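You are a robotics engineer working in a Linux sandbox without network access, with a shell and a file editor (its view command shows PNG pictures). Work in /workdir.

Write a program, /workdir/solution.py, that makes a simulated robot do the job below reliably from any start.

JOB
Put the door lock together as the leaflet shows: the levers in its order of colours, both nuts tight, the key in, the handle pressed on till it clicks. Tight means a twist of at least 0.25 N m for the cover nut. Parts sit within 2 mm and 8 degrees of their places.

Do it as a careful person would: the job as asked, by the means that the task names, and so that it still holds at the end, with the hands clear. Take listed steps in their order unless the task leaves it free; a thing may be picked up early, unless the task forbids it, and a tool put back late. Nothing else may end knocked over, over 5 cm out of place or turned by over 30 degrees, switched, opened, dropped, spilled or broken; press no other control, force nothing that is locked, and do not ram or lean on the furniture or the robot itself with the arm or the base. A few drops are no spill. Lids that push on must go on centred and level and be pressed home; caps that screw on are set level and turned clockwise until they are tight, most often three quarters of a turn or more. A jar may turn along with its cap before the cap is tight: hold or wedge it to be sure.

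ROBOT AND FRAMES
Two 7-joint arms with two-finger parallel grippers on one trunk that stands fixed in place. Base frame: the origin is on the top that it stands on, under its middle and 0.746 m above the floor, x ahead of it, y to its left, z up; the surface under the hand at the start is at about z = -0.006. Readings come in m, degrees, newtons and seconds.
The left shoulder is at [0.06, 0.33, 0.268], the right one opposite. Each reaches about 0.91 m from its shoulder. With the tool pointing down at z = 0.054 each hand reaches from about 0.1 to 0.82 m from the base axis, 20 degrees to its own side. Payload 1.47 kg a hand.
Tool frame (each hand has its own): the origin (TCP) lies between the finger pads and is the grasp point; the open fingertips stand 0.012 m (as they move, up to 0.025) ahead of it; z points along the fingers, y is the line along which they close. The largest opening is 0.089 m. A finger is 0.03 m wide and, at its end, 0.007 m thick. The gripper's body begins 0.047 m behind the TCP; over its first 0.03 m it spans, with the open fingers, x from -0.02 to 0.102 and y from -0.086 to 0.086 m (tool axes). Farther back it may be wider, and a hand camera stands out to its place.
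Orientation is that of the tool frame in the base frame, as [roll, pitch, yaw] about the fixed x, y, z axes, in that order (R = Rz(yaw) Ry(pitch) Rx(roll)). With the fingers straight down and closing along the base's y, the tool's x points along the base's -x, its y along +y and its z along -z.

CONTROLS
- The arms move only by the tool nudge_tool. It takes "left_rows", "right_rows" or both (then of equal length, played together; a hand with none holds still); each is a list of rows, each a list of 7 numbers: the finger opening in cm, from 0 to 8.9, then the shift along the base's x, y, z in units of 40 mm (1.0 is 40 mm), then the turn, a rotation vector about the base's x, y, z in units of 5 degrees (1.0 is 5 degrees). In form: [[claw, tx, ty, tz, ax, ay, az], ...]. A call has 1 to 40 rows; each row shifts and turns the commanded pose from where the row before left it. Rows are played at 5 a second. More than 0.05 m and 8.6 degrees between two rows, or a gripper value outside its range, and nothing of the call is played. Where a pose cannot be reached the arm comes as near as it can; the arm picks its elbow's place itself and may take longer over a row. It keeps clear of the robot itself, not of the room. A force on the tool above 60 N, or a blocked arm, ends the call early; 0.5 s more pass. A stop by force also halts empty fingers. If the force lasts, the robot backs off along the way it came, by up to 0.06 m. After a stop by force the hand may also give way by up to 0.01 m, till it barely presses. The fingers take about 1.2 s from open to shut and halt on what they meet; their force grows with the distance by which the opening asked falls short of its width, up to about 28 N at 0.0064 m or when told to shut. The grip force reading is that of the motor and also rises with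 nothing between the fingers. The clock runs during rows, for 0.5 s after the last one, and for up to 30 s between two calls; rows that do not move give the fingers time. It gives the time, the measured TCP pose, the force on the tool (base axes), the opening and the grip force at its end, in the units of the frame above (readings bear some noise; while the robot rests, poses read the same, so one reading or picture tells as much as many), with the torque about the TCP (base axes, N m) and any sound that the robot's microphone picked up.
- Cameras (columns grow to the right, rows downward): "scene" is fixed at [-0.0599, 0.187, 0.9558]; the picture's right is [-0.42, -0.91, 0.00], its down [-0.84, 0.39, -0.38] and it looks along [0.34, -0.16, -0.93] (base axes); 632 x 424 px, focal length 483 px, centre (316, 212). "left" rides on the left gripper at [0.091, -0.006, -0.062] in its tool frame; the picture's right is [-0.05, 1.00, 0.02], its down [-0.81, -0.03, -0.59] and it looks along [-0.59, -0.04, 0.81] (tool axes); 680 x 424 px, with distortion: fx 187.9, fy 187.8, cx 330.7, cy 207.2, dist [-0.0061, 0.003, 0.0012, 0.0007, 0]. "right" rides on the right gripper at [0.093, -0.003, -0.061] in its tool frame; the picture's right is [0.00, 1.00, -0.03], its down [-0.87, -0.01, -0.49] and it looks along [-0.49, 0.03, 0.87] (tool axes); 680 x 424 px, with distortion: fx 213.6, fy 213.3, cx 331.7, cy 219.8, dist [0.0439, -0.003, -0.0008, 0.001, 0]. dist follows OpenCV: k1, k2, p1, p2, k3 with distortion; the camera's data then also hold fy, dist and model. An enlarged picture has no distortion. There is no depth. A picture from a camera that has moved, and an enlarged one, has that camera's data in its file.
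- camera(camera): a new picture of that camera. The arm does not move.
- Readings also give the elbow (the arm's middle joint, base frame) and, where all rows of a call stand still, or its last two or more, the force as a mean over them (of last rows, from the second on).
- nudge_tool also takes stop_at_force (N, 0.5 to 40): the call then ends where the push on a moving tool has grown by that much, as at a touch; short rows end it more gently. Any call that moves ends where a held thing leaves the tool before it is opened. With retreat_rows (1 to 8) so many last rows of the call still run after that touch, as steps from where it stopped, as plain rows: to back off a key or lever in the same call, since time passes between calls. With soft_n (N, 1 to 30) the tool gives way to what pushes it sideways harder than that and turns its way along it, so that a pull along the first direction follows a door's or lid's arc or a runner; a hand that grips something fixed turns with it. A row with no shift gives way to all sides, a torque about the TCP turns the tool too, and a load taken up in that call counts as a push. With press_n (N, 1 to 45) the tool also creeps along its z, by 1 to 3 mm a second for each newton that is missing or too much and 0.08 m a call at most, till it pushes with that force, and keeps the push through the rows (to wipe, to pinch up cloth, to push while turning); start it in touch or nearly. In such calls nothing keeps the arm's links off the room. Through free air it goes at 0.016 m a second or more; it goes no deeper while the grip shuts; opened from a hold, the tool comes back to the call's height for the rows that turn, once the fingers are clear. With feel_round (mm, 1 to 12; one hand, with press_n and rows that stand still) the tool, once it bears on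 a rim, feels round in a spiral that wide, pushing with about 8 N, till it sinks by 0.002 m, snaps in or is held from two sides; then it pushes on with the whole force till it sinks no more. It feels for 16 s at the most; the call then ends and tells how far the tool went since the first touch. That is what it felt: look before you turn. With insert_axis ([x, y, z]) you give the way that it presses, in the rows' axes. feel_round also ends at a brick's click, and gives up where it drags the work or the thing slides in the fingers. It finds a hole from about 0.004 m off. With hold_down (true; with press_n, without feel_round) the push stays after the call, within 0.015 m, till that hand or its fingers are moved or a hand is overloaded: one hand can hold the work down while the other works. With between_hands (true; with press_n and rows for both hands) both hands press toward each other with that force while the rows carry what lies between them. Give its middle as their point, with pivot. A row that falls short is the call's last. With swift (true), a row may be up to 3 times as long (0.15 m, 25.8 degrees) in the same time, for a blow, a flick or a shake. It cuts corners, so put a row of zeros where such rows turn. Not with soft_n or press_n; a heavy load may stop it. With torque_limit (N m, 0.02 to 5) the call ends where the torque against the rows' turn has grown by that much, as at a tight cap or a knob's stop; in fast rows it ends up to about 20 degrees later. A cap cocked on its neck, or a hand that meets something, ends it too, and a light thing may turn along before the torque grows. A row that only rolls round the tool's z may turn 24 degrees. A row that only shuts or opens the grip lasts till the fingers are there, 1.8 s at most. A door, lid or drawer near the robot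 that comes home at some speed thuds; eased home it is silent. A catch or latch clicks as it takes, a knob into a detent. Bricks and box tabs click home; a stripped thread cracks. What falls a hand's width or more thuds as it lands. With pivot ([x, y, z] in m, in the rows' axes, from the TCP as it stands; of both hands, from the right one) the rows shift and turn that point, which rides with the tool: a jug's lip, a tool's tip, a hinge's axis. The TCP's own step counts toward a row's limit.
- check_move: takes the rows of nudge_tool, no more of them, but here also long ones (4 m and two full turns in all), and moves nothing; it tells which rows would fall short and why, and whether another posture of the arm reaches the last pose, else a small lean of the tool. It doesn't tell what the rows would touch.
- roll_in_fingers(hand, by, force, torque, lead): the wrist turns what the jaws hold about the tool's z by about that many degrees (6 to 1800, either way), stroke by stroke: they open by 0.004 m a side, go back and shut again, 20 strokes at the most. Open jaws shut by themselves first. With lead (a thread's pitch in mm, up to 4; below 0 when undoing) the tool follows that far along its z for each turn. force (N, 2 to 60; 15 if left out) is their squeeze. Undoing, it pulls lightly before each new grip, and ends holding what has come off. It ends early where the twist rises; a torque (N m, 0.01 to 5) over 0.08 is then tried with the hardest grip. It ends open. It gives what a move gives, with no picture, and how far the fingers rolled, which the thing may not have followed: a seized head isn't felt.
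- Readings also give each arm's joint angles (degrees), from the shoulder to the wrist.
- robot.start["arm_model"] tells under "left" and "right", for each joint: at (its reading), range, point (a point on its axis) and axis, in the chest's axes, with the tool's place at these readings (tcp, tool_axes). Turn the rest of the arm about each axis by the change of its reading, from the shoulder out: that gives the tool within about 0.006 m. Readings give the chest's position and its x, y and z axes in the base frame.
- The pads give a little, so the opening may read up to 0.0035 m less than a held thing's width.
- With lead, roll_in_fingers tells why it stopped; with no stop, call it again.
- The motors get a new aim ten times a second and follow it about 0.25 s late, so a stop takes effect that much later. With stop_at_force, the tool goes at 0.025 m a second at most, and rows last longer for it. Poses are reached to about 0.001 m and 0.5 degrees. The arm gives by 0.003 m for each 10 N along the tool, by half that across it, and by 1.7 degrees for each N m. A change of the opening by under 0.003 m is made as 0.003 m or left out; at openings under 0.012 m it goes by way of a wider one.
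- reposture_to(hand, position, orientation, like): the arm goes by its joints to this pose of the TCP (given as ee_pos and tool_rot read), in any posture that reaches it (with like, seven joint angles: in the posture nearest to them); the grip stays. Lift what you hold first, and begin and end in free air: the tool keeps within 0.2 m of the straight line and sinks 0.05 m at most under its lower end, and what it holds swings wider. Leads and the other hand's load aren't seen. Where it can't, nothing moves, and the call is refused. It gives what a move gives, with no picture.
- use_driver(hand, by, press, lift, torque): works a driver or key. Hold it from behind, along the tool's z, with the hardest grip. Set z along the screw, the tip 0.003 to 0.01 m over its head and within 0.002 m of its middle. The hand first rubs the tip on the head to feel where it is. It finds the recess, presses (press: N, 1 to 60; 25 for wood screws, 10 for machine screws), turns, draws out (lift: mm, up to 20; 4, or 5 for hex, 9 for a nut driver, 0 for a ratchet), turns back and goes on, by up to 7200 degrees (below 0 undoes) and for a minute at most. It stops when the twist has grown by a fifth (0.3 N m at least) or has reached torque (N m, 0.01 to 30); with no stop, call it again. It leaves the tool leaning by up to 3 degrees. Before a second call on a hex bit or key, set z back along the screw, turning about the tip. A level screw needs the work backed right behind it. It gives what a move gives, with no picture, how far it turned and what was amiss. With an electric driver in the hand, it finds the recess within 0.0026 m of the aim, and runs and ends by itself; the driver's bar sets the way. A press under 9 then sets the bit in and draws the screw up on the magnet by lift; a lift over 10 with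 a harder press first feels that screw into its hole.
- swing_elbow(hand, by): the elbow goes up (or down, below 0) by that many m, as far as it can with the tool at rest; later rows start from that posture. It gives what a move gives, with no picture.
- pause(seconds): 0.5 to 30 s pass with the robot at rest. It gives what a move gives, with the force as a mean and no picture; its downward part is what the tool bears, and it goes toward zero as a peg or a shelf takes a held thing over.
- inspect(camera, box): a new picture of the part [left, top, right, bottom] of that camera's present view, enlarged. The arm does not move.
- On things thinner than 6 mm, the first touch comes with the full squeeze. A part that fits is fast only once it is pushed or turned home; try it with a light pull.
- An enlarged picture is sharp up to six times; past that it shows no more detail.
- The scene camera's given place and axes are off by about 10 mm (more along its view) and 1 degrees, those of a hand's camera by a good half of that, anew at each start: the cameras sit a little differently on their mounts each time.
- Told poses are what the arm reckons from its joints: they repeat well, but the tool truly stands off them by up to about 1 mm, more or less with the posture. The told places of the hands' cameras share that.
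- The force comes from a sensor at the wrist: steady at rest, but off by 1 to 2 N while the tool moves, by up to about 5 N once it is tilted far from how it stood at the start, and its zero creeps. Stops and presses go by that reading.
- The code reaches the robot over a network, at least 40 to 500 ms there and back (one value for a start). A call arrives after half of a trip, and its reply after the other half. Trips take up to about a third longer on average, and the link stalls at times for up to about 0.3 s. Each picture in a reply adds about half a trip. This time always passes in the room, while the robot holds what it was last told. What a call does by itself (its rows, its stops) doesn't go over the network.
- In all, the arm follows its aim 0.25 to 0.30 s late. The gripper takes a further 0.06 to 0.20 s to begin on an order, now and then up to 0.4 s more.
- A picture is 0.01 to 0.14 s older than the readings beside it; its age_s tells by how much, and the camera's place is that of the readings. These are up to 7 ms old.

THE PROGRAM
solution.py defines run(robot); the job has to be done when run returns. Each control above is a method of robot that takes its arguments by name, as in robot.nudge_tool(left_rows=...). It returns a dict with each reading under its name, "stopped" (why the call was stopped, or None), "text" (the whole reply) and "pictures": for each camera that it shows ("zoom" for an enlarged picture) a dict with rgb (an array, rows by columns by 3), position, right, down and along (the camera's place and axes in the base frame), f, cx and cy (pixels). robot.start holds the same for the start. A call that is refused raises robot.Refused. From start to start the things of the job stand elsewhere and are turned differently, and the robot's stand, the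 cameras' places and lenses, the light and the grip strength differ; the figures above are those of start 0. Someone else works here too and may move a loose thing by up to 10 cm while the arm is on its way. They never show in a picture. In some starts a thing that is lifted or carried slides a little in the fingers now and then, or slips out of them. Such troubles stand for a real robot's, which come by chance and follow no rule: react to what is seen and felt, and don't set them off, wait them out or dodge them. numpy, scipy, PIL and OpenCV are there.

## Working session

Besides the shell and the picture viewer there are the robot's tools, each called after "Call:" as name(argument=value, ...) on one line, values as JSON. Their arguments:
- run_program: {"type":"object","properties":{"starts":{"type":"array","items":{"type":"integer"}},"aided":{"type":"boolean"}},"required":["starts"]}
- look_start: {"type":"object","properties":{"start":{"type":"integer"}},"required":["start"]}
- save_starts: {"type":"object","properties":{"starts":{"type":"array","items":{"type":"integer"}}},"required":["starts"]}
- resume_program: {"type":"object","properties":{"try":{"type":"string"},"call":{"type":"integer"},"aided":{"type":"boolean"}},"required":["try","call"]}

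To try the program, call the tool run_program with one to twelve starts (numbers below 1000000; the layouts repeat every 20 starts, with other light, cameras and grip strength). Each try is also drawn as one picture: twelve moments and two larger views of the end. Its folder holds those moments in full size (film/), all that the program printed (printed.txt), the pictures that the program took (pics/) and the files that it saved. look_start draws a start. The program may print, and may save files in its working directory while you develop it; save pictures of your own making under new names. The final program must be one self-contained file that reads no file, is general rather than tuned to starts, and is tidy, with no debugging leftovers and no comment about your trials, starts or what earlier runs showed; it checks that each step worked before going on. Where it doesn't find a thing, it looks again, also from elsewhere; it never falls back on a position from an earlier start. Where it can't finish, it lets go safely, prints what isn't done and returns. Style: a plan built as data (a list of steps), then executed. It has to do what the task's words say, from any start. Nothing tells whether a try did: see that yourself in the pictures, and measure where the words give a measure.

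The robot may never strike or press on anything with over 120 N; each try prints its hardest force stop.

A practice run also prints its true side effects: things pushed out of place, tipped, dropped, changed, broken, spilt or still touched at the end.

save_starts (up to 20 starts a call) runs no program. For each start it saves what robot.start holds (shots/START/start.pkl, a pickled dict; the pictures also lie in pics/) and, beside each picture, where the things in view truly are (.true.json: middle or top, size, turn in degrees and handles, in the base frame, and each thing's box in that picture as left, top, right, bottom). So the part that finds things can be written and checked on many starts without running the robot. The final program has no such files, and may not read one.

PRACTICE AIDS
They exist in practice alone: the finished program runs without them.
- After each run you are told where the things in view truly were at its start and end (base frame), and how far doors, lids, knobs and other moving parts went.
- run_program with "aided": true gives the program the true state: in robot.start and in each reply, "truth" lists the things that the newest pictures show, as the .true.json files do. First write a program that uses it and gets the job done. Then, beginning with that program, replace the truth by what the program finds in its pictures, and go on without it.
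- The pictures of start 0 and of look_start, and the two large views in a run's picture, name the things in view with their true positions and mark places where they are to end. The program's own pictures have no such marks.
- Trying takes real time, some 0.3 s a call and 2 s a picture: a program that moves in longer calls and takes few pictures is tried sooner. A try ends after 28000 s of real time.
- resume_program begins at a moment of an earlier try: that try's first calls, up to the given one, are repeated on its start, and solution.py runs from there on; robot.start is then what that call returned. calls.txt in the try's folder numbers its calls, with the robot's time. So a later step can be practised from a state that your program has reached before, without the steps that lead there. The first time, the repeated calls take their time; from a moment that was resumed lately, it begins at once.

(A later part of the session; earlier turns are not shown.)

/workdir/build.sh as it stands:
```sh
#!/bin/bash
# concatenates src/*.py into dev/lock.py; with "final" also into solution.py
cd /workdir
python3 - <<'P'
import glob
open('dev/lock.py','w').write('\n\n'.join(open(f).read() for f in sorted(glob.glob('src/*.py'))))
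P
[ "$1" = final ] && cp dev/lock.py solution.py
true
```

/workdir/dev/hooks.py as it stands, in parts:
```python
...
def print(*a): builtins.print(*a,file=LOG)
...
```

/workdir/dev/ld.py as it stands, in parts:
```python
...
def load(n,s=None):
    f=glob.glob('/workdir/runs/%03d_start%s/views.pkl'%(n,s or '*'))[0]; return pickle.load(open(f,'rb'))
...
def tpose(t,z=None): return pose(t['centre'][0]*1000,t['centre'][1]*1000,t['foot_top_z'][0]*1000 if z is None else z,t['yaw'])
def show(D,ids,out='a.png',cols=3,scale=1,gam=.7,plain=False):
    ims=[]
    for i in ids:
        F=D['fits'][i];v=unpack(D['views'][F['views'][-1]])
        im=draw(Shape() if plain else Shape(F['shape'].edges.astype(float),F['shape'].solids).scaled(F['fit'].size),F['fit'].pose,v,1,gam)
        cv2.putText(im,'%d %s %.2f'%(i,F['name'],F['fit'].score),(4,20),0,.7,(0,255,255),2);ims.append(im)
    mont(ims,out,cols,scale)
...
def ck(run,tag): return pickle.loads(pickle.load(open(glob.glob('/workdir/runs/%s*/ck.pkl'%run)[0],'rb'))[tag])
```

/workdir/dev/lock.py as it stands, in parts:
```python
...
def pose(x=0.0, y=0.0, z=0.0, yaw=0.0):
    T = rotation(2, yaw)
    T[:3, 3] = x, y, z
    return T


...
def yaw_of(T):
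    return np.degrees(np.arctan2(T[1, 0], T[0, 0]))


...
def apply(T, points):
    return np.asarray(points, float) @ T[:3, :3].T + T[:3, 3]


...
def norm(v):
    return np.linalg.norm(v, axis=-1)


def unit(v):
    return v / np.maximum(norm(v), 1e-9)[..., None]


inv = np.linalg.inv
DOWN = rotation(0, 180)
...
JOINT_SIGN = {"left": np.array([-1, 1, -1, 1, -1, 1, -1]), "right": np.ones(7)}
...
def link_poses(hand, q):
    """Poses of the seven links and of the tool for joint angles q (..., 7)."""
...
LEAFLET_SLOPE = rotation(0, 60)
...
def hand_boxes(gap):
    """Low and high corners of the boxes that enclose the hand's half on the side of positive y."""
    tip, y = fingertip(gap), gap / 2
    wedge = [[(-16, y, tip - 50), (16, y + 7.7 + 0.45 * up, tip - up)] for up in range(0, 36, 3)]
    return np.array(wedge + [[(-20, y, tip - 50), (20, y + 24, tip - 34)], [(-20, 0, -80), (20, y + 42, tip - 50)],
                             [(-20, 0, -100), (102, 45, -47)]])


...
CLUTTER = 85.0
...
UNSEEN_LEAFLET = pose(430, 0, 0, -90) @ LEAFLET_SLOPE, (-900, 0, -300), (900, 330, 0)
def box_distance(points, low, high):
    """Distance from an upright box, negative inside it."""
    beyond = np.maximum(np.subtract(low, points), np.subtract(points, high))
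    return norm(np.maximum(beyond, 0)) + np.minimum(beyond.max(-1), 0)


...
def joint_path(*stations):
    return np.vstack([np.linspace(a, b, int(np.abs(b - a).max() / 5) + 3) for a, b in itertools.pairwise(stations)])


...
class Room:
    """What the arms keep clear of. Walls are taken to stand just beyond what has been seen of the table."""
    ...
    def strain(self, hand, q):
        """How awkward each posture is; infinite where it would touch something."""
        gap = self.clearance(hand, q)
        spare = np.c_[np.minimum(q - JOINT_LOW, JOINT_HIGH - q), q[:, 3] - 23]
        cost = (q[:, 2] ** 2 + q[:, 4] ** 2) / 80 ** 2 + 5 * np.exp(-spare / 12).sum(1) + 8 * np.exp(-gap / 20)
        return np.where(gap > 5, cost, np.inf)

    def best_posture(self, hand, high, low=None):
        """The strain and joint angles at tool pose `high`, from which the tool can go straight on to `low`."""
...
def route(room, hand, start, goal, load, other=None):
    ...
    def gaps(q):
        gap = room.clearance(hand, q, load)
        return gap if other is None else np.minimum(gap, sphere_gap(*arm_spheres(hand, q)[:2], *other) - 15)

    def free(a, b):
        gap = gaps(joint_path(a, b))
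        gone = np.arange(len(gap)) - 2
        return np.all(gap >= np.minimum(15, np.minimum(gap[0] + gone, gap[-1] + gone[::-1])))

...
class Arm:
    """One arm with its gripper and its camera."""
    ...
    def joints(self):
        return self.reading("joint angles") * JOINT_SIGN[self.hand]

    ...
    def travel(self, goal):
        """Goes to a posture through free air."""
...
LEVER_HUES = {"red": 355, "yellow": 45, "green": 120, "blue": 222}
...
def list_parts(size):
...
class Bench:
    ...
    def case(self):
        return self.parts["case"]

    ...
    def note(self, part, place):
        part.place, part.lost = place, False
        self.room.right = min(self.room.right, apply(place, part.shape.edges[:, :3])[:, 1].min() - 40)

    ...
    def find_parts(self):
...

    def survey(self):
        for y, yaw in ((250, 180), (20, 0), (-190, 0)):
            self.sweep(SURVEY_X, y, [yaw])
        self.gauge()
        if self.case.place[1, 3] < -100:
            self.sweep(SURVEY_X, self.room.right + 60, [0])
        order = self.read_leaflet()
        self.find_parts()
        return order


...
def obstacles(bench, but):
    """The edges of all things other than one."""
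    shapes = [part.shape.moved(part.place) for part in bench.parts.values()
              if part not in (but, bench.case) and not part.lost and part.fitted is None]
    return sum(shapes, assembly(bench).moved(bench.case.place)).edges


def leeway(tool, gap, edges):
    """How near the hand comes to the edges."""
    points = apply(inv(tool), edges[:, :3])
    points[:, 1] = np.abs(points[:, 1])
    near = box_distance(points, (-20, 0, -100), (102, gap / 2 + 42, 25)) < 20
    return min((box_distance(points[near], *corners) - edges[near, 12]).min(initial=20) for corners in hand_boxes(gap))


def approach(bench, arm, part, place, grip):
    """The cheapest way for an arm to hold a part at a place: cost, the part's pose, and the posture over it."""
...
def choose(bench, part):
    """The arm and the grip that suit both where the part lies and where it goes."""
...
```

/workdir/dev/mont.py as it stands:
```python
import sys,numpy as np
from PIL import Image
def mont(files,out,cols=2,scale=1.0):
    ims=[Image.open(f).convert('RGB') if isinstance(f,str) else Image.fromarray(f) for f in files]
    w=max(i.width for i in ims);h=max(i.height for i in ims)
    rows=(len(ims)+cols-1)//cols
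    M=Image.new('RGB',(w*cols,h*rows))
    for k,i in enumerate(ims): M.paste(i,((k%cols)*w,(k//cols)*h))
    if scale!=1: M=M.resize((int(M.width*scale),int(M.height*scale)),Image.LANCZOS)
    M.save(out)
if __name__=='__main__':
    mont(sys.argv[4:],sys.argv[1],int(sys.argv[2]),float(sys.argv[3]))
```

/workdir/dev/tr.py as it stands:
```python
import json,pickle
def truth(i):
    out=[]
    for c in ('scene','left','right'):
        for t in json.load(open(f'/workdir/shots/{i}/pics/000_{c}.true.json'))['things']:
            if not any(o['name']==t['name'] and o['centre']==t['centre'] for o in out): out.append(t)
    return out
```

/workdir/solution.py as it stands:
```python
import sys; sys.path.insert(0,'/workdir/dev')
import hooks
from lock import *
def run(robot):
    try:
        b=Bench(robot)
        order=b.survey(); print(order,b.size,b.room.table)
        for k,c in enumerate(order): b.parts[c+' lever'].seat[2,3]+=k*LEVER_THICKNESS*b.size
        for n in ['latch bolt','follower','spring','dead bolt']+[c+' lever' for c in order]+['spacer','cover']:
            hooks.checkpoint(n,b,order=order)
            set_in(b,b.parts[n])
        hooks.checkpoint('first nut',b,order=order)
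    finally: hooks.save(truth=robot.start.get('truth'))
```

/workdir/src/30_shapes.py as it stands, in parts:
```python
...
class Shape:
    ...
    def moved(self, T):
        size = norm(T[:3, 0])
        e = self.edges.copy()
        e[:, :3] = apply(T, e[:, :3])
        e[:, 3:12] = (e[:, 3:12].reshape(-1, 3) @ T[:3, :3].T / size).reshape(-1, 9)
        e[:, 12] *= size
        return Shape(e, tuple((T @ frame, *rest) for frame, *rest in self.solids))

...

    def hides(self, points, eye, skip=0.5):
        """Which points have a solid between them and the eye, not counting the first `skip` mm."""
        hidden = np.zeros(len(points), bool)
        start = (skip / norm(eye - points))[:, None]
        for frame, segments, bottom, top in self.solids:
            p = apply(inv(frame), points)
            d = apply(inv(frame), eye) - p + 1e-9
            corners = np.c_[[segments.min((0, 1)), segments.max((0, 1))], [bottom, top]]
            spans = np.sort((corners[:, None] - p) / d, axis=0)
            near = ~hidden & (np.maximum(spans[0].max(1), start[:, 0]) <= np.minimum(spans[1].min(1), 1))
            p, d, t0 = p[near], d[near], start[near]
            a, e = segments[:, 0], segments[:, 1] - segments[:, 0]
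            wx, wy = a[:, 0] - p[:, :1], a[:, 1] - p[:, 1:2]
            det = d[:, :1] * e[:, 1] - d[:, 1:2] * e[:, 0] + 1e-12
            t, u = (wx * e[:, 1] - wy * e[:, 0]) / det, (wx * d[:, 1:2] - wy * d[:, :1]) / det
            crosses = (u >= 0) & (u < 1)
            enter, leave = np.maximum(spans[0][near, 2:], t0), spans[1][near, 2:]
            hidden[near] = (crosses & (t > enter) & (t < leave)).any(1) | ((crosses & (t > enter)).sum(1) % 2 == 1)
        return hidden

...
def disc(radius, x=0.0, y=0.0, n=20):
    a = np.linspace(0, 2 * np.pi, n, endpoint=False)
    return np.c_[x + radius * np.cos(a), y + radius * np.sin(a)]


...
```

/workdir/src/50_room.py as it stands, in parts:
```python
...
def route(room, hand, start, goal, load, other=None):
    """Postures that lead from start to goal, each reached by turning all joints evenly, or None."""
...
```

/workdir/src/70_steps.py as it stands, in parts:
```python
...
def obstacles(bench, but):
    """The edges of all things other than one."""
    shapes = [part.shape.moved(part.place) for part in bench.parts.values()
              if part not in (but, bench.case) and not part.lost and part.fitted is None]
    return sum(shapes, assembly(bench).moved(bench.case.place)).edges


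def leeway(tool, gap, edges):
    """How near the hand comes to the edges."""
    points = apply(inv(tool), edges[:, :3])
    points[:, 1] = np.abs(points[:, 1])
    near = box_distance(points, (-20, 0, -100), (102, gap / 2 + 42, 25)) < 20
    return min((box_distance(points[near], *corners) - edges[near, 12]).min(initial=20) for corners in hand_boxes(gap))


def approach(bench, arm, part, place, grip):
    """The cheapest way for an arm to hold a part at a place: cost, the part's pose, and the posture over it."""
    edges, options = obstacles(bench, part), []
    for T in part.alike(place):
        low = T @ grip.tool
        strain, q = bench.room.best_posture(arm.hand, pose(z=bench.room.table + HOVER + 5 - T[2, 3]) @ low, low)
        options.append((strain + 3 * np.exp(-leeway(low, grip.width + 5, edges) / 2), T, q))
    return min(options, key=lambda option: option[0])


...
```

Call:
run_program(starts=[25], aided=true)

```text
start 25: the program crashed; ended at 149 s after 90 calls; force stops 0; side effects: lock follower is still touched; picture: runs/011_start25/film.png
truly, at the start (base frame, m): lock case middle [0.315, 0.05, 0.011], turned -90.0 degrees; red lock lever middle [0.219, 0.184, 0.007], turned 129.0 degrees; yellow lock lever middle [0.319, 0.246, 0.007], turned 125.0 degrees; green lock lever middle [0.263, 0.216, 0.007], turned -60.0 degrees; blue lock lever middle [0.166, 0.152, 0.007], turned -55.0 degrees; latch bolt middle [0.428, 0.031, 0.001], turned -97.0 degrees; dead bolt middle [0.484, 0.092, 0.002], turned -88.0 degrees; brass follower middle [0.215, 0.376, 0.004], turned -118.0 degrees; nylon spacer middle [0.415, 0.316, -0.005], turned -122.0 degrees; handle rose middle [0.467, 0.305, -0.004], turned -94.0 degrees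; lock cover middle [0.305, -0.178, 0.015], turned 99.0 degrees; square spindle middle [0.428, -0.126, 0.023], turned -155.0 degrees; door key middle [0.438, -0.177, 0.032], turned -78.0 degrees; coil spring middle [0.466, -0.227, 0.018], turned 113.0 degrees; cover nut middle [0.388, 0.399, 0.001], turned 136.0 degrees; cover nut middle [0.449, 0.253, 0.001], turned 110.0 degrees
truly, at the end (base frame, m): lock case middle [0.315, 0.05, 0.011], turned -91.0 degrees; red lock lever middle [0.219, 0.184, 0.007], turned 129.0 degrees; yellow lock lever middle [0.319, 0.246, 0.007], turned 125.0 degrees; green lock lever middle [0.263, 0.216, 0.007], turned -60.0 degrees; latch bolt middle [0.345, 0.038, 0.004], turned -90.0 degrees; dead bolt middle [0.484, 0.092, 0.002], turned -88.0 degrees; brass follower middle [0.214, 0.376, 0.104], turned -118.0 degrees; nylon spacer middle [0.415, 0.316, -0.005], turned -122.0 degrees; handle rose middle [0.467, 0.305, -0.004], turned -94.0 degrees; lock cover middle [0.305, -0.178, 0.015], turned 99.0 degrees; square spindle middle [0.428, -0.126, 0.023], turned -155.0 degrees; door key middle [0.438, -0.177, 0.032], turned -78.0 degrees; coil spring middle [0.466, -0.227, 0.018], turned 113.0 degrees; cover nut middle [0.388, 0.399, 0.001], turned 136.0 degrees; cover nut middle [0.449, 0.253, 0.001], turned 110.0 degrees; door handle middle [0.503, -0.172, 0.04], turned -82.0 degrees
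Traceback (most recent call last):
  File "/workdir/dev/lock.py", line 844, in call
    reply = getattr(self.robot, control)(**arguments)
Refused: it found no way there; nothing moved

The above exception was the direct cause of the following exception:

Traceback (most recent call last):
  File "solution.py", line 11, in run
    set_in(b,b.parts[n])
    ~~~~~~^^^^^^^^^^^^^^
  File "/workdir/dev/lock.py", line 1334, in set_in
    seat = offer(bench, arm, part)
  File "/workdir/dev/lock.py", line 1324, in offer
    arm.travel(q)
    ~~~~~~~~~~^^^
  File "/workdir/dev/lock.py", line 926, in travel
    self.follow(stations)
    ~~~~~~~~~~~^^^^^^^^^^
  File "/workdir/dev/lock.py", line 894, in follow
    reply = self.call("reposture_to", hand=self.hand, position=(T[:3, 3] / 1000).tolist(),
  File "/workdir/dev/hooks.py", line 23, in call
    try: r=_call(self,control,**a)
           ~~~~~^^^^^^^^^^^^^^^^^^
  File "/workdir/dev/lock.py", line 846, in call
    raise Setback(f"the robot refused {control}: {refusal}") from refusal
lock.Setback: the robot refused reposture_to: it found no way there; nothing moved
```

```bash
cd /workdir; sed -n '/PRINT \[/,$p' runs/011*/log.txt | cut -c1-200 | head -70
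```

```text
PRINT ['red', 'yellow', 'green', 'blue'] 0.9843563848869393 -7.939478742019162
== latch bolt call 45 cpu 30
   #46 t86 l repos [420.7 -26.9 132.5] g88.8 F [0.  0.  0.2] [-50.  13.   5. 117.  -1.  50. -37.] cl122  
   #47 t88 l nudge [420.8 -27.2 132.3] g41.3 F [-0.2  0.   0.1]  
      fit4 v28 latch bolt: 0.77 seen 230 [-0.62  0.43  0.81] [ 0.06  0.06 -0.04] 
   #49 t91 l nudge [421.1 -27.1  50.7] g41.3 F [0.2 0.1 0. ]  
      fit5 v29 latch bolt: 0.78 seen 228 [ 0.17 -0.11  0.  ] [-0.02 -0.18  0.2 ] 
   #51 t93 l nudge [420.8 -26.5  38.7] g41.3 F [0.  0.1 0. ]  
   #52 t94 l nudge [421.4 -27.3  39.1] g41.3 F [ 0.1 -0.1  0.1]  
   #53 t95 l nudge [420.6 -26.3  37.8] g41.3 F [0.  0.  0.1]  
   #54 t97 l nudge [420.8 -26.1  27. ] g41.3 F [ 0.2 -0.1  0. ] {'stop_at_force': 5} 
   #55 t99 l nudge [420.8 -26.1  27.3] g29.7 F [0.2 0.2 0.3]  
      fit6 v30 latch bolt: 0.73 seen 234 [ 0.51 -0.07  0.33] [ 0.15 -0.92  0.14] 
   #57 t101 l nudge [420.9 -26.3  60.6] g29.7 F [ 0.1  0.  -1.4]  
   #58 t103 l nudge [420.9 -26.3 126.4] g29.7 F [ 0.1  0.1 -1.5]  
      fit7 v31 latch bolt: 0.77 seen 235 [-0.17  0.01  0.3 ] [-0.06 -0.16  0.04] 
   #60 t106 l repos [343.8 -19.9 131.9] g29.7 F [ 0.1  0.  -1.4] [-31.   4. -20. 130.   2.  47. -52.] cl143  
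      fit8 v32 case: 0.63 seen 1409 [0.31 0.13 0.16] [ 0.13 -0.01  0.02] 
      fit9 v33 latch bolt: 0.77 seen 234 [ 0.34 -0.12  0.22] [-0.18  0.18  0.13] 
   #63 t108 l nudge [343.8 -19.4  75.8] g29.7 F [ 0.   0.3 -1.2]  
   #64 t110 l nudge [343.8 -19.4  75.6] g29.7 F [ 0.   0.  -1.1]  
   #65 t111 l nudge [343.8 -19.4  75.6] g29.7 F [ 0.1  0.  -1.2]  
      fit10 v34 case: 0.59 seen 1346 [-0.16 -0.19 -0.25] [0.14 0.   0.  ] 
      fit11 v35 latch bolt: 0.79 seen 225 [0.02 0.01 0.03] [-0.04 -0.    0.15] 
   #68 t113 l nudge [343.5 -19.5  53.2] g29.7 F [ 0.1  0.  -1.1]  
   #69 t120 l nudge [344.3 -19.9  30.3] g29.7 F [ 0.2 -0.1  0.1] {'stop_at_force': 4.0} stopped in row 26 (left hand): the force on the tool changed by as much as was asked; the commanded pose now lie
PRINT depth [0.28 0.72 1.38]
   #70 t121 l nudge [343.9 -19.1  30.2] g34.0 F [0.  0.1 0. ]  
   #71 t123 l nudge [343.2 -19.6  76. ] g34.0 F [ 0.   0.  -0.2]  
      fit12 v36 case: 0.69 seen 1344 [ 0.04  0.05 -0.06] [ 0.07  0.01 -0.08] 
      fit13 v37 latch bolt: 0.70 seen 159 [ 0.55 -0.09  0.45] [ 0.44 -2.16  1.35] 
PRINT latch bolt [ 0.55 -0.09  0.45] [ 0.44 -2.16  1.35]
   #74 t126 l nudge [343.4 -20.   90.4] g34.0 F [-0.1  0.2  0. ]  
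   #75 t127 l nudge [343.4 -20.3 117.6] g34.0 F [ 0.1  0.1 -0.2]  
== follower call 75 cpu 31
   #76 t132 l repos [207.2 380.2 137.8] g34.0 F [ 0.  -0.1  0.1] [ -63.  -54.   49.  162. -138.  -67.   70.] cl44  
   #77 t133 l nudge [207.9 380.3 137.7] g30.0 F [-0.1  0.   0. ]  
      fit14 v38 follower: 0.79 seen 238 [ 0.6   0.86 -0.11] [ 0.01 -0.04  2.08] 
   #79 t135 l nudge [208.  380.5  55.8] g30.0 F [-0.6  0.  -0.1]  
      fit15 v39 follower: 0.82 seen 225 [ 0.43 -0.38 -0.03] [ 0.06  0.02 -0.78] 
   #81 t137 l nudge [207.9 379.1  44. ] g30.0 F [-0.1  0.1 -0.1]  
   #82 t138 l nudge [207.6 379.3  44.3] g30.0 F [-0.2  0.   0. ]  
   #83 t139 l nudge [207.6 379.3  44.3] g30.0 F [-0.3  0.   0.1]  
   #84 t141 l nudge [207.5 380.2  33.1] g30.0 F [-0.2  0.2 -0.1] {'stop_at_force': 5} 
   #85 t143 l nudge [207.6 380.2  33.2] g18.2 F [-0.4  0.2 -0.1]  
      fit16 v40 follower: 0.77 seen 179 [-0.35 -0.07 -0.31] [ 0.02  0.22 -0.27] 
   #87 t146 l nudge [207.7 379.8  66.3] g18.2 F [-0.2  0.2 -0.7]  
   #88 t147 l nudge [207.7 380.4 133.8] g18.2 F [-0.1  0.  -0.6]  
      fit17 v41 follower: 0.75 seen 179 [-0.19  0.22 -0.4 ] [ 0.02 -0.09 -0.11] 
   #90 REFUSED the robot refused reposture_to: it found no way there; nothing moved
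```

```bash
cd /workdir/dev && export OMP_NUM_THREADS=1; python3 -c "
from ld import *
D=load(11);show(D,[7,10,11,12,13,17])"
```

```text
(no output)
```

View /workdir/dev/a.png

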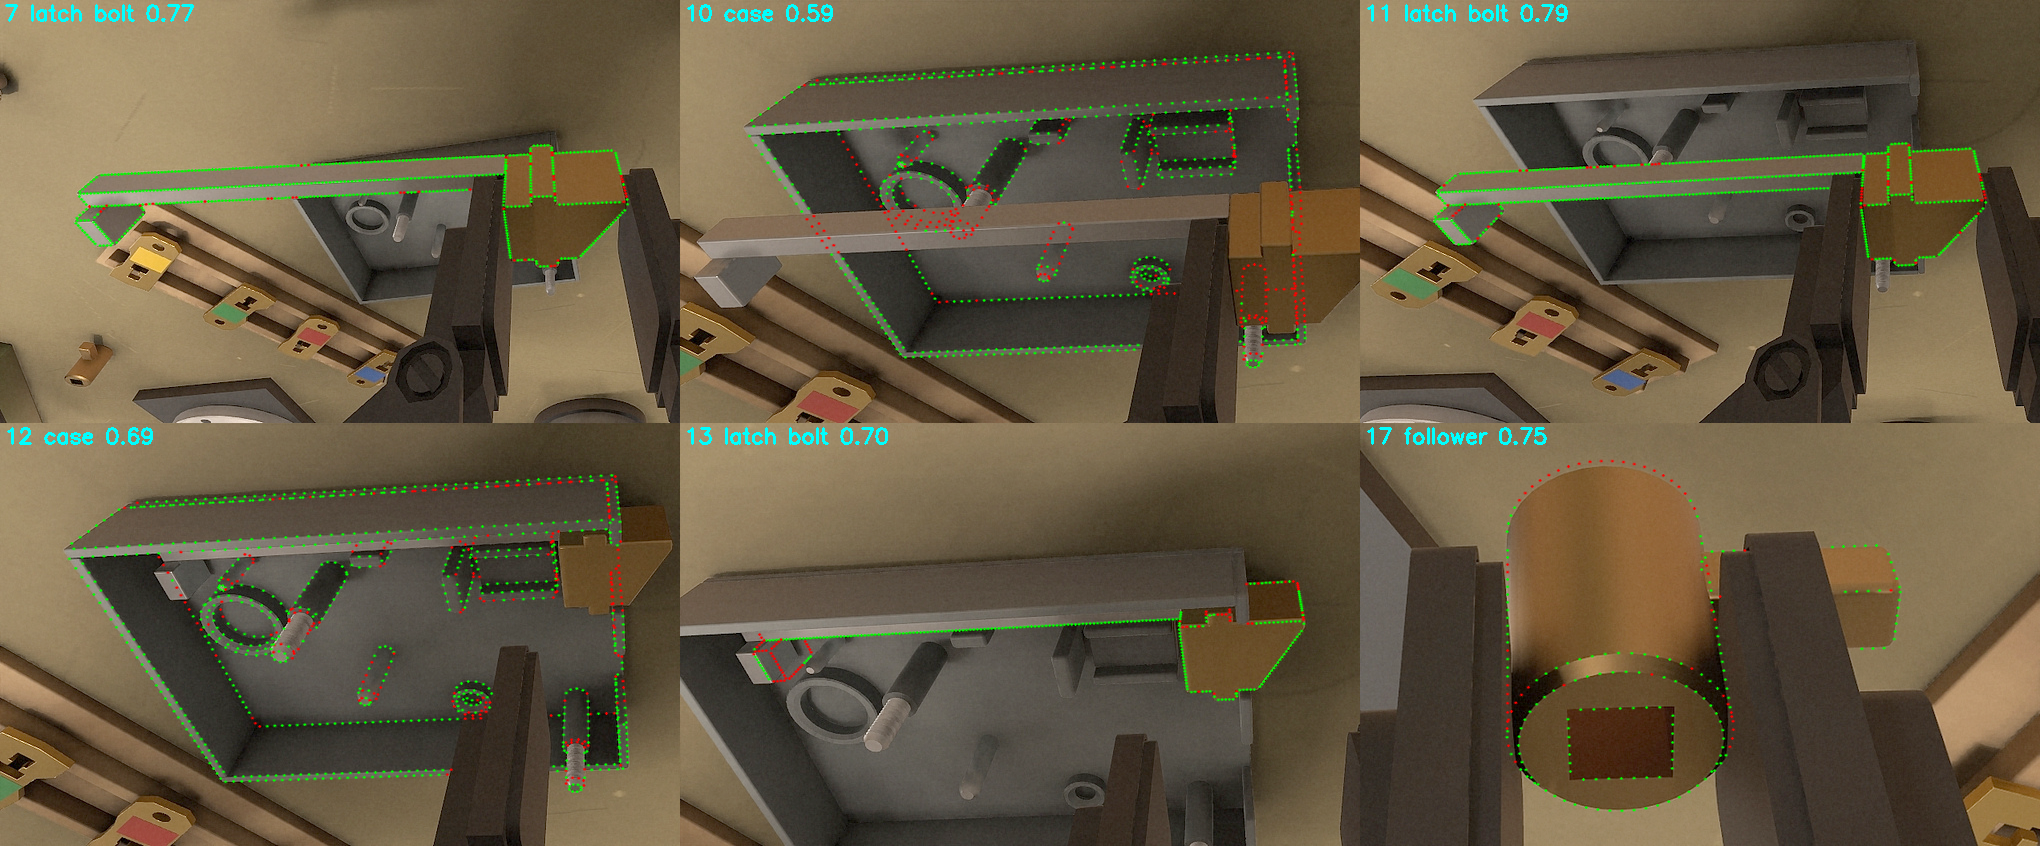

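```bash
cd /workdir && python3 - <<'E'
p='src/50_room.py';s=open(p).read()
s=s.replace('''        gap = gaps(joint_path(a, b))
''','''        path = joint_path(a, b)
        trail = link_poses(hand, path)[-1][:, :3, 3]
        line = np.linspace(trail[0], trail[-1], 20)
        if norm(trail[:, None] - line).min(1).max() > 170 or trail[:, 2].min() < line[:, 2].min() - 40:
            return False
        gap = gaps(path)
''').replace("line = np.linspace(trail","chord = np.linspace(trail").replace("trail[:, None] - line)","trail[:, None] - chord)").replace("< line[:, 2]","< chord[:, 2]")
s=s.replace("return np.where(gap > 5, cost, np.inf)","return np.where((gap > 5) & (np.abs(q[:, 4]) < 95), cost, np.inf)")
open(p,'w').write(s)
p='src/65_bench.py';s=open(p).read()
s=s.replace('''        self.find_parts()
        return order''','''        self.find_parts()
        self.fence()
        return order''')
s=s.replace('''    def survey(self):''','''    def fence(self):
        """Keeps the arms away from whatever stands to the left of this job's things."""
        left = max(apply(part.place, part.middle)[1] for part in self.parts.values() if not part.lost)
        sheet, low, high = UNSEEN_LEAFLET
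        self.room.blocks["other leaflet"] = sheet, low, (-left - 70, *high[1:])
        self.room.blocks["other job"] = pose(), (130, left + 70, -50), (700, 1200, self.room.table + CLUTTER)

    def survey(self):''')
open(p,'w').write(s)
E
./build.sh; cd dev; export OMP_NUM_THREADS=1; cat > tp.py <<'E'
"""offline planner test"""
from ld import *
import lock as K,sys
LEAF={20:(498,100,-88,.912),21:(521,-104,-107,.897),22:(482,-434,-92,1.026),23:(517,1,-93,.917),25:(549,27,-82,1.016),26:(510,-1,-96,1),27:(504,-325,-89,.967),28:(508,-329,-94,.977),29:(526,-93,-96,.887),30:(493,-49,-98,1),31:(579,-344,-89,1),34:(500,-153,-89,.906),35:(503,58,-86,.99),36:(457,-200,-86,.99),24:(509,10,-95,1)}
def truths(s):
    try: return pickle.load(open('tt%d.pkl'%s,'rb'))
    except Exception:
        T=survey(s)[1]
        for t in truth(s%20): T.setdefault(t['name'],t)
        pickle.dump(T,open('tt%d.pkl'%s,'wb'));return T
NAMES={'case':('lock case',0,0),'cover':('lock cover',0,0),'latch bolt':('latch bolt',-44,0),'dead bolt':('dead bolt',-19.5,0),'rose':('handle rose',0,0),'follower':('brass follower',0,8),'first nut':('cover nut',0,0),'second nut':('cover nut 2',0,0),'spacer':('nylon spacer',0,0),'handle':('door handle',-49,0),'spring':('coil spring',0,0),'key':('door key',0,0),'spindle':('square spindle',0,0),**{c+' lever':(c+' lock lever',22.8,0) for c in LEVER_HUES}}
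ORDER=['latch bolt','follower','spring','dead bolt']+[c+' lever' for c in LEVER_HUES]+['spacer','cover','first nut','second nut','key','spindle','rose','handle']
def make(s):
    T=truths(s);b=ck('010','latch bolt')['bench'];z=T['lock case']['foot_top_z'][0]*1000
    b.size=T['lock case']['size'][0]/.145;b.parts=list_parts(b.size);b.room=Room(table=z)
    for a in b.arms: a.room=b.room
    k,p=(np.array(T[n]['centre'])*1000 for n in('door key','square spindle'))
    st=pose(*k[:2],z,np.degrees(np.arctan2(*(k-p)[1::-1])))@pose(14.75,18.35);b.note(b.parts['stand'],st)
    for n,(m,x,y) in NAMES.items():
        P=b.parts[n]
        if m in T: b.note(P,tpose(T[m],z+P.rest)@pose(-x,-y))
        elif n=='handle': b.note(P,st@pose(60,30,P.rest))
    x,y,yaw,sz=LEAF.get(s,(520,b.case.place[1,3],-92,1));sh=pose(x,y,z,yaw)@LEAFLET_SLOPE
    b.room.blocks['leaflet']=sh,sz*np.array([-222,0,-300]),sz*np.array([222,322,0]);b.room.back=apply(sh,(0,322*sz,0))[0]+20
    b.fence();return b
MOVES=[]
def follow(self,stations):
    for q in stations: self.readings[self.hand+'_joint angles']=q*JOINT_SIGN[self.hand];MOVES.append(q)
if __name__=='__main__':
  Arm.follow=follow
  for s in map(int,sys.argv[1:]):
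    b=make(s);o=[];t0=time.time();MOVES.clear()
    for n in ORDER:
        P=b.parts[n];nn=n[:3]+n[-1]
        if P.lost: continue
        try:
            arm,grip,place,q=choose(b,P);c1=approach(b,arm,P,place,grip)[0];c2,_,q2=approach(b,arm,P,b.case.place@P.seat,grip)
            if max(c1,c2)>3: o.append('%s:%s%.0f+%.0f(l%.0f)'%(nn,arm.hand[0],c1,c2,leeway(place@grip.tool,grip.width+5,obstacles(b,P))))
            arm.travel(q);arm.part,arm.held=P,inv(grip.tool);arm.travel(q2)
        except Setback as e: o.append('%s:FAIL %s'%(nn,str(e)[:14]))
        for a in b.arms: a.part=None
        P.fitted=P.seat
    print(s,'%.0fs %d moves'%(time.time()-t0,len(MOVES)),*o,flush=True)
E
(python3 tp.py $(seq 20 29) > o1.txt &  python3 tp.py $(seq 30 39) > o2.txt; wait); cat o1.txt o2.txt
```

```text
20 11s 47 moves folr:FAIL the right arm  sprg:l4+7(l-0) redr:r0+59(l20) yelr:r0+59(l16) grer:r0+59(l20) blur:r0+59(l20) spar:FAIL no hand can br covr:FAIL the left arm f sect:FAIL the right arm 
21 19s 54 moves sprg:l3413+6(l-14) sprg:FAIL the left arm f redr:l1+61(l12) yelr:r0+62(l20) grer:l0+61(l20) blur:l0+61(l20)
22 9s 31 moves latt:r1+3(l20) folr:r1+4(l20) sprg:r6+8(l-1) deat:r1+4(l20) redr:r3+65(l11) yelr:r1+65(l20) grer:r1+65(l20) blur:r5+65(l20) spar:r1+5(l18) covr:r1+6(l20) sect:r2+5(l20) keyy:FAIL no hand can br rose:r1+4(l20)
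23 12s 53 moves sprg:l4+7(l-0) redr:r0+62(l20) yelr:l1+61(l16) grer:l1+61(l20) blur:l0+61(l20) covr:l0+3(l20)
24 14s 45 moves latt:FAIL no hand can br folr:FAIL the right arm  sprg:l4+5(l-0) redr:r1+64(l20) yelr:r0+64(l9) grer:r0+63(l20) blur:r0+64(l20) spie:FAIL the left arm f hane:r3+0(l20)
25 13s 41 moves folr:FAIL no hand can br sprg:l1957+7(l-13) deat:FAIL the right arm  redr:r0+60(l19) yelr:r0+60(l20) grer:r0+60(l20) blur:r0+60(l20) covr:l0+3(l20)
26 16s 60 moves folr:FAIL the right arm  sprg:l3+7(l-0) redr:r0+59(l16) yelr:r0+59(l14) grer:l1+57(l20) blur:l1+57(l20) covr:l0+4(l20) keyy:FAIL the left arm f
27 9s 27 moves latt:r1+4(l20) sprg:r4+9(l-0) deat:FAIL no hand can br redr:FAIL no hand can br yelr:FAIL no hand can br grer:FAIL no hand can br blur:FAIL no hand can br covr:FAIL no hand can br sect:FAIL no hand can br keyy:FAIL no hand can br spie:r0+6(l17) hane:r1+5(l20)
28 9s 44 moves latt:r2+6(l20) sprg:FAIL no hand can br redr:l0+66(l20) yelr:l0+66(l18) grer:l0+66(l20) blur:l0+66(l20) covr:FAIL no hand can br keyy:FAIL no hand can br spie:FAIL no hand can br hane:r1+4(l20)
29 13s 52 moves sprg:r6+7(l-0) redr:l2+59(l14) yelr:l1+59(l20) grer:r1+60(l20) blur:r0+61(l20) covr:l1+3(l20)
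30 11s 56 moves sprg:r9+7(l-1) redr:r0+65(l9) yelr:l1+64(l14) grer:l1+64(l20) blur:l1+64(l20) covr:l0+3(l20)
31 9s 48 moves sprg:r6+8(l-0) redr:r1+58(l14) yelr:r1+58(l18) grer:l0+58(l6) blur:r0+58(l20) covr:r1+4(l20)
32 17s 48 moves folr:FAIL no hand can br sprg:l8+6(l-2) deat:FAIL the right arm  redr:r1+65(l17) yelr:r0+64(l20) grer:r0+64(l20) blur:r1+64(l20) covr:l0+3(l20)
33 13s 47 moves folr:FAIL no hand can br sprg:l7+5(l-2) redr:r1+63(l10) redr:FAIL the right arm  yelr:r0+63(l11) grer:r1+63(l20) blur:r0+63(l20) covr:l0+3(l20) firt:r4+0(l20) keyy:FAIL the left arm f
34 11s 45 moves sprg:r5+8(l-0) redr:l1+58(l14) yelr:l1+58(l17) grer:l0+58(l20) blur:l1+58(l20) covr:l3+4(l20) keyy:FAIL the left arm f
35 13s 38 moves folr:FAIL no hand can br sprg:l2919+7(l-14) redr:l2+58(l18) yelr:l0+58(l16) grer:l1+58(l15) blur:l1+58(l20) spar:FAIL the right arm  covr:l0+4(l20) keyy:FAIL the left arm f
36 8s 26 moves latt:r2+5(l12) sprg:r5+10(l-0) deat:FAIL no hand can br redr:FAIL no hand can br yelr:FAIL no hand can br grer:FAIL no hand can br blur:FAIL no hand can br covr:FAIL no hand can br sect:FAIL no hand can br keyy:FAIL no hand can br spie:r1+8(l17) spie:FAIL the right arm  hane:r2+6(l20)
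37 13s 52 moves sprg:l3+8(l-0) redr:r1+56(l12) redr:FAIL the right arm  yelr:r0+56(l16) grer:r0+56(l20) blur:l1+54(l20)
38 13s 53 moves folr:r6+4(l20) folr:FAIL the right arm  sprg:l4+7(l-0) redr:l1+61(l18) yelr:r0+61(l13) grer:r0+61(l20) blur:r2+61(l20) covr:l0+4(l20) rose:l4+2(l20)
39 12s 42 moves folr:FAIL the right arm  sprg:r6+8(l-0) redr:r2+60(l20) redr:FAIL the right arm  yelr:r1+60(l20) grer:r0+61(l20) blur:r1+60(l20) covr:l0+4(l20) keyy:FAIL the left arm f
```

```bash
cd /workdir && python3 - <<'E'
p='src/30_shapes.py';s=open(p).read()
s=s.replace('''    def hides(self''','''    def surface(self):
        """Points on the edges and round the bars."""
        p, t, r = self.edges[:, :3], self.edges[:, 3:6], self.edges[:, 12:13]
        u = unit(np.cross(t, (0.01, 0.02, 1)))
        bars = r[:, 0] > 2
        rings = [p + r * (c * u + s * np.cross(t, u)) for c, s in disc(1, n=8)]
        return np.vstack([p + r * unit(self.edges[:, 6:9] + self.edges[:, 9:12])] + [ring[bars][::3] for ring in rings])

    def hides(self''')
open(p,'w').write(s)
p='src/70_steps.py';s=open(p).read()
s=s.replace('''"""The edges of all things other than one."""''','''"""Points on all things other than one."""''').replace("moved(bench.case.place)).edges","moved(bench.case.place)).surface()")
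a=s.index('def leeway');b=s.index('def approach')
s=s[:a]+'''def leeway(tool, gap, points):
    """How near the hand comes to the points."""
    points = apply(inv(tool), points)
    points[:, 1] = np.abs(points[:, 1])
    near = points[box_distance(points, (-20, 0, -100), (102, gap / 2 + 42, 25)) < 20]
    return min(box_distance(near, *corners).min(initial=20) for corners in hand_boxes(gap))


'''+s[b:].replace("edges, options = obs","points, options = obs").replace("5, edges)","5, points)")
open(p,'w').write(s)
E
./build.sh; cd dev; export OMP_NUM_THREADS=1; python3 - <<'E'
from tp import *
R=Room(right=-900,blocks={})
print('right arm, straight ahead; rows: radius, cols: heading of tool x')
print('     ',*['%4d'%h for h in range(0,360,20)])
for r in (130,150,170,190,210,240,300,450,600,700,750):
    print('%4d '%r,*['%4.1f'%min(R.best_posture('right',pose(60+r,-330,135,h)@DOWN,pose(60+r,-330,25,h)@DOWN)[0],99) for h in range(0,360,20)])
for s in (27,28,36): b=make(s);print(s,b.case.place[:2,3],yaw_of(b.case.place),b.room.right,b.parts['stand'].place[:2,3],yaw_of(b.parts['stand'].place))
E
```

```text
right arm, straight ahead; rows: radius, cols: heading of tool x
         0   20   40   60   80  100  120  140  160  180  200  220  240  260  280  300  320  340
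 130  99.0 99.0 99.0 99.0 99.0 99.0 99.0 99.0 99.0 99.0 99.0 99.0 99.0 99.0 99.0 99.0 99.0 99.0
 150  99.0 99.0 99.0 99.0 99.0 99.0 99.0 99.0 99.0 99.0 99.0 99.0 99.0 99.0 99.0 99.0 99.0 99.0
 170  99.0 99.0 99.0 99.0 99.0 99.0 99.0 99.0 99.0 99.0 99.0 99.0 99.0 99.0 99.0 99.0 99.0 99.0
 190  99.0 99.0 99.0 99.0 99.0 99.0 99.0 99.0 99.0 99.0 99.0 99.0 99.0 99.0 99.0 99.0 99.0 99.0
 210   4.8  4.8  4.8  4.8  4.8  4.8  4.8  4.8  5.0  5.5  5.7 99.0  7.4  5.4  4.9  4.8  4.8  4.8
 240   2.6  2.6  2.6  2.6  2.6  2.7  2.7  2.8  3.0  3.4  3.1  2.8  2.7  2.7  2.6  2.6  2.6  2.6
 300   1.2  1.2  1.2  1.2  1.2  1.2  1.2  1.4  2.0  2.7  2.0  1.4  1.2  1.2  1.2  1.2  1.2  1.2
 450   1.5  1.1  0.5  0.4  0.4  0.5  0.5  0.6  1.4  2.3  1.4  0.6  0.5  0.5  0.4  0.4  0.5  1.1
 600  99.0 99.0 99.0 99.0 99.0 99.0 99.0 99.0 99.0 99.0 99.0 99.0 99.0 99.0 99.0 99.0 99.0 99.0
 700  99.0 99.0 99.0 99.0 99.0 99.0 99.0 99.0 99.0 99.0 99.0 99.0 99.0 99.0 99.0 99.0 99.0 99.0
 750  99.0 99.0 99.0 99.0 99.0 99.0 99.0 99.0 99.0 99.0 99.0 99.0 99.0 99.0 99.0 99.0 99.0 99.0
27 [ 252. -338.] -88.0 -691.8110778103572 [ 413.26 -530.03] -97.52382043863864
28 [ 226. -285.] -81.0 -733.8664516992038 [ 369.04 -590.12] -101.513831184487
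36 [ 250. -334.] -87.0 -658.6936796732575 [ 380.89 -523.59] -83.54118362128135
```

```bash
cd /workdir && sed -i 's/return np.where((gap > 5) & (np.abs(q\[:, 4\]) < 95), cost, np.inf)/return np.where(gap > 5, cost, np.inf)/' src/50_room.py && ./build.sh; cd dev; export OMP_NUM_THREADS=1; python3 - <<'E'
s=open('tp.py').read()
s=s.replace("if max(c1,c2)>3:","if c1>8 or c2>12 or q[5]<0 or q2[5]<0:").replace("(l%.0f)'%(nn,arm.hand[0],","(l%.0f)'%(nn,arm.hand[0]+'F'*int(q[5]<0)+'f'*int(q2[5]<0),")
s=s.replace("arm.travel(q);arm.part,arm.held=P,inv(grip.tool);arm.travel(q2)","g=q;arm.travel(q);arm.part,arm.held=P,inv(grip.tool);g=q2;arm.travel(q2)")
s=s.replace("except Setback as e: o.append('%s:FAIL %s'%(nn,str(e)[:14]))","except Setback as e: o.append('%s:NOHAND'%nn if 'no hand' in str(e) else '\\n   %s:NOWAY %s solo=%s %s->%s other %s\\n'%(nn,arm.hand[0],bool(route(b.room,arm.hand,arm.joints,g,arm.load)),arm.joints.astype(int),g.astype(int),arm.other.joints.astype(int)))")
open('tp.py','w').write(s)
E
(python3 tp.py $(seq 20 29) > o1.txt &  python3 tp.py $(seq 30 39) > o2.txt; wait); cat o1.txt o2.txt
```

```text
20 12s 47 moves 
   folr:NOWAY r solo=False [-39 -24  29  94   0 110 -89]->[  54   53    6   52   -5   74 -104] other [-67   4  11 128  -1  47  84]
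 spar:NOHAND 
   covr:NOWAY l solo=True [-20 -10  30 115   0  75 -90]->[-78  22   0 104   0  52 -72] other [-20 -40  30 130   0  90  90]
 
   sect:NOWAY r solo=True [-20 -40  30 130   0  90  90]->[ 91  21  -7 104   3  53 124] other [-40 -10  30 115   0  75  28]

21 18s 54 moves sprg:l168+5(l-8) 
   sprg:NOWAY l solo=True [-60   5  30  85   0  90 -40]->[ -71   61   22   42  -20   78 -148] other [ 73   6 -17 125   2  48 -20]

22 10s 38 moves spar:rf1+5(l18) keyy:rf1+5(l20)
23 11s 53 moves
24 13s 45 moves latt:NOHAND 
   folr:NOWAY r solo=False [-39 -24  29  94   0 110 -89]->[  42   46   17   65  -12   69 -136] other [-49  13  -8 120  -5  13   8]
 
   spie:NOWAY l solo=True [-43  -8 -14 134  -2  53 120]->[-43  29  -8  87   4  63 136] other [ 60  20 -30  70   0  90   4]

25 12s 45 moves folr:lF7+1(l20) sprg:l194+7(l-8) 
   deat:NOWAY r solo=False [-39 -24  29  94   0 110 -89]->[  32   26   10   99   -5   54 -136] other [ -3   1 -45 135   1  43  40]

26 16s 60 moves 
   folr:NOWAY r solo=False [-39 -24  29  94   0 110 -89]->[  50   50    1   56   -1   72 -116] other [-49   7 -11 124   2  48 104]
 
   keyy:NOWAY l solo=True [  0 -25  30 130   0  75 -84]->[-65  32   4  81  -2  66 -44] other [ -3 -52  58 156  47  66 -24]

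27 11s 60 moves deat:rf2+6(l20) redr:rf3+9(l20) yelr:rf4+9(l1) grer:rf2+9(l20) blur:rf2+9(l20) covr:rf3+6(l20) sect:rf0+5(l20) keyy:rf0+6(l20) spie:rf0+5(l17)
28 10s 58 moves sprg:rf10+10(l-2) covr:rFf7+5(l20) 
   covr:NOWAY r solo=False [  0 -10 -30 115   0  75 -28]->[  6 -52 -51 162 136 -64 -36] other [-77  35   2  83  -1  60 -84]
 keyy:rf0+7(l20) spie:rf0+5(l20)
29 12s 52 moves
30 11s 57 moves
31 9s 48 moves
32 17s 52 moves folr:lF8+3(l20) 
   deat:NOWAY r solo=False [-39 -24  29  94   0 110 -89]->[  46   25    2   98   -1   55 -116] other [-64  -8  10 144   2  43  36]

33 14s 47 moves folr:NOHAND 
   redr:NOWAY r solo=False [-39 -24  29  94   0 110 -89]->[ 68  48  -7  62   5  68 144] other [-29  -2 -17 137  -1  44 124]
 
   keyy:NOWAY l solo=True [  0 -10  30 115   0  75  36]->[-52  33  -4  79   2  66 -76] other [ 65   3  -9 130   0  46   0]

34 10s 41 moves 
   keyy:NOWAY l solo=True [-60 -10  30 115   0  75  64]->[-59  50  -5  52   4  77 100] other [  0 -42  43 161  33  56   4]

35 11s 38 moves folr:NOHAND sprg:l350+6(l-10) 
   spar:NOWAY r solo=False [-39 -24  29  94   0 110 -89]->[70 47  2 65 -2 67 40] other [-83   3  19 131  -1  44  36]
 
   keyy:NOWAY l solo=True [-65   3  -3 129   0  46   0]->[-56  36  -2  74   1  68 -52] other [-39 -24  29  94   0 110 -89]

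36 11s 56 moves deat:rf1+6(l20) redr:rf2+10(l15) yelr:rFf7+10(l15) grer:rf1+10(l20) blur:rFf5+10(l20) covr:rFf6+6(l20) 
   covr:NOWAY r solo=False [ 60 -10 -30 115   0  75 -48]->[  -5  -54  -47  166  138  -64 -104] other [-72  49  -3  62   2  68 -64]
 sect:rf1+5(l20) keyy:rf1+6(l20) spie:rf1+5(l18) hane:rf2+6(l20)
37 13s 52 moves 
   redr:NOWAY r solo=False [-40 -40  30 110   0 110 -24]->[ 78  25  -2  99   1  54 -12] other [-110    0   48  133    0   46  124]

38 12s 53 moves 
   folr:NOWAY r solo=True [-39 -24  29  94   0 110 -89]->[100  21 -15 103   6  55 164] other [-60 -40  30 110   0 110 -68]

39 12s 42 moves 
   folr:NOWAY r solo=False [-39 -24  29  94   0 110 -89]->[  49   46    4   63   -3   70 -112] other [  3  -2 -57 134  -2  47 -56]
 
   redr:NOWAY r solo=False [-40 -40  30 110   0 110 -40]->[ 96  23 -19 104   9  53 156] other [-74  -4  15 139   1  45 116]
 
   keyy:NOWAY l solo=True [-20 -10  30 115   0  75 -80]->[-61  39   0  68   0  71 -68] other [ 25 -12  34 144   9  46   4]
```

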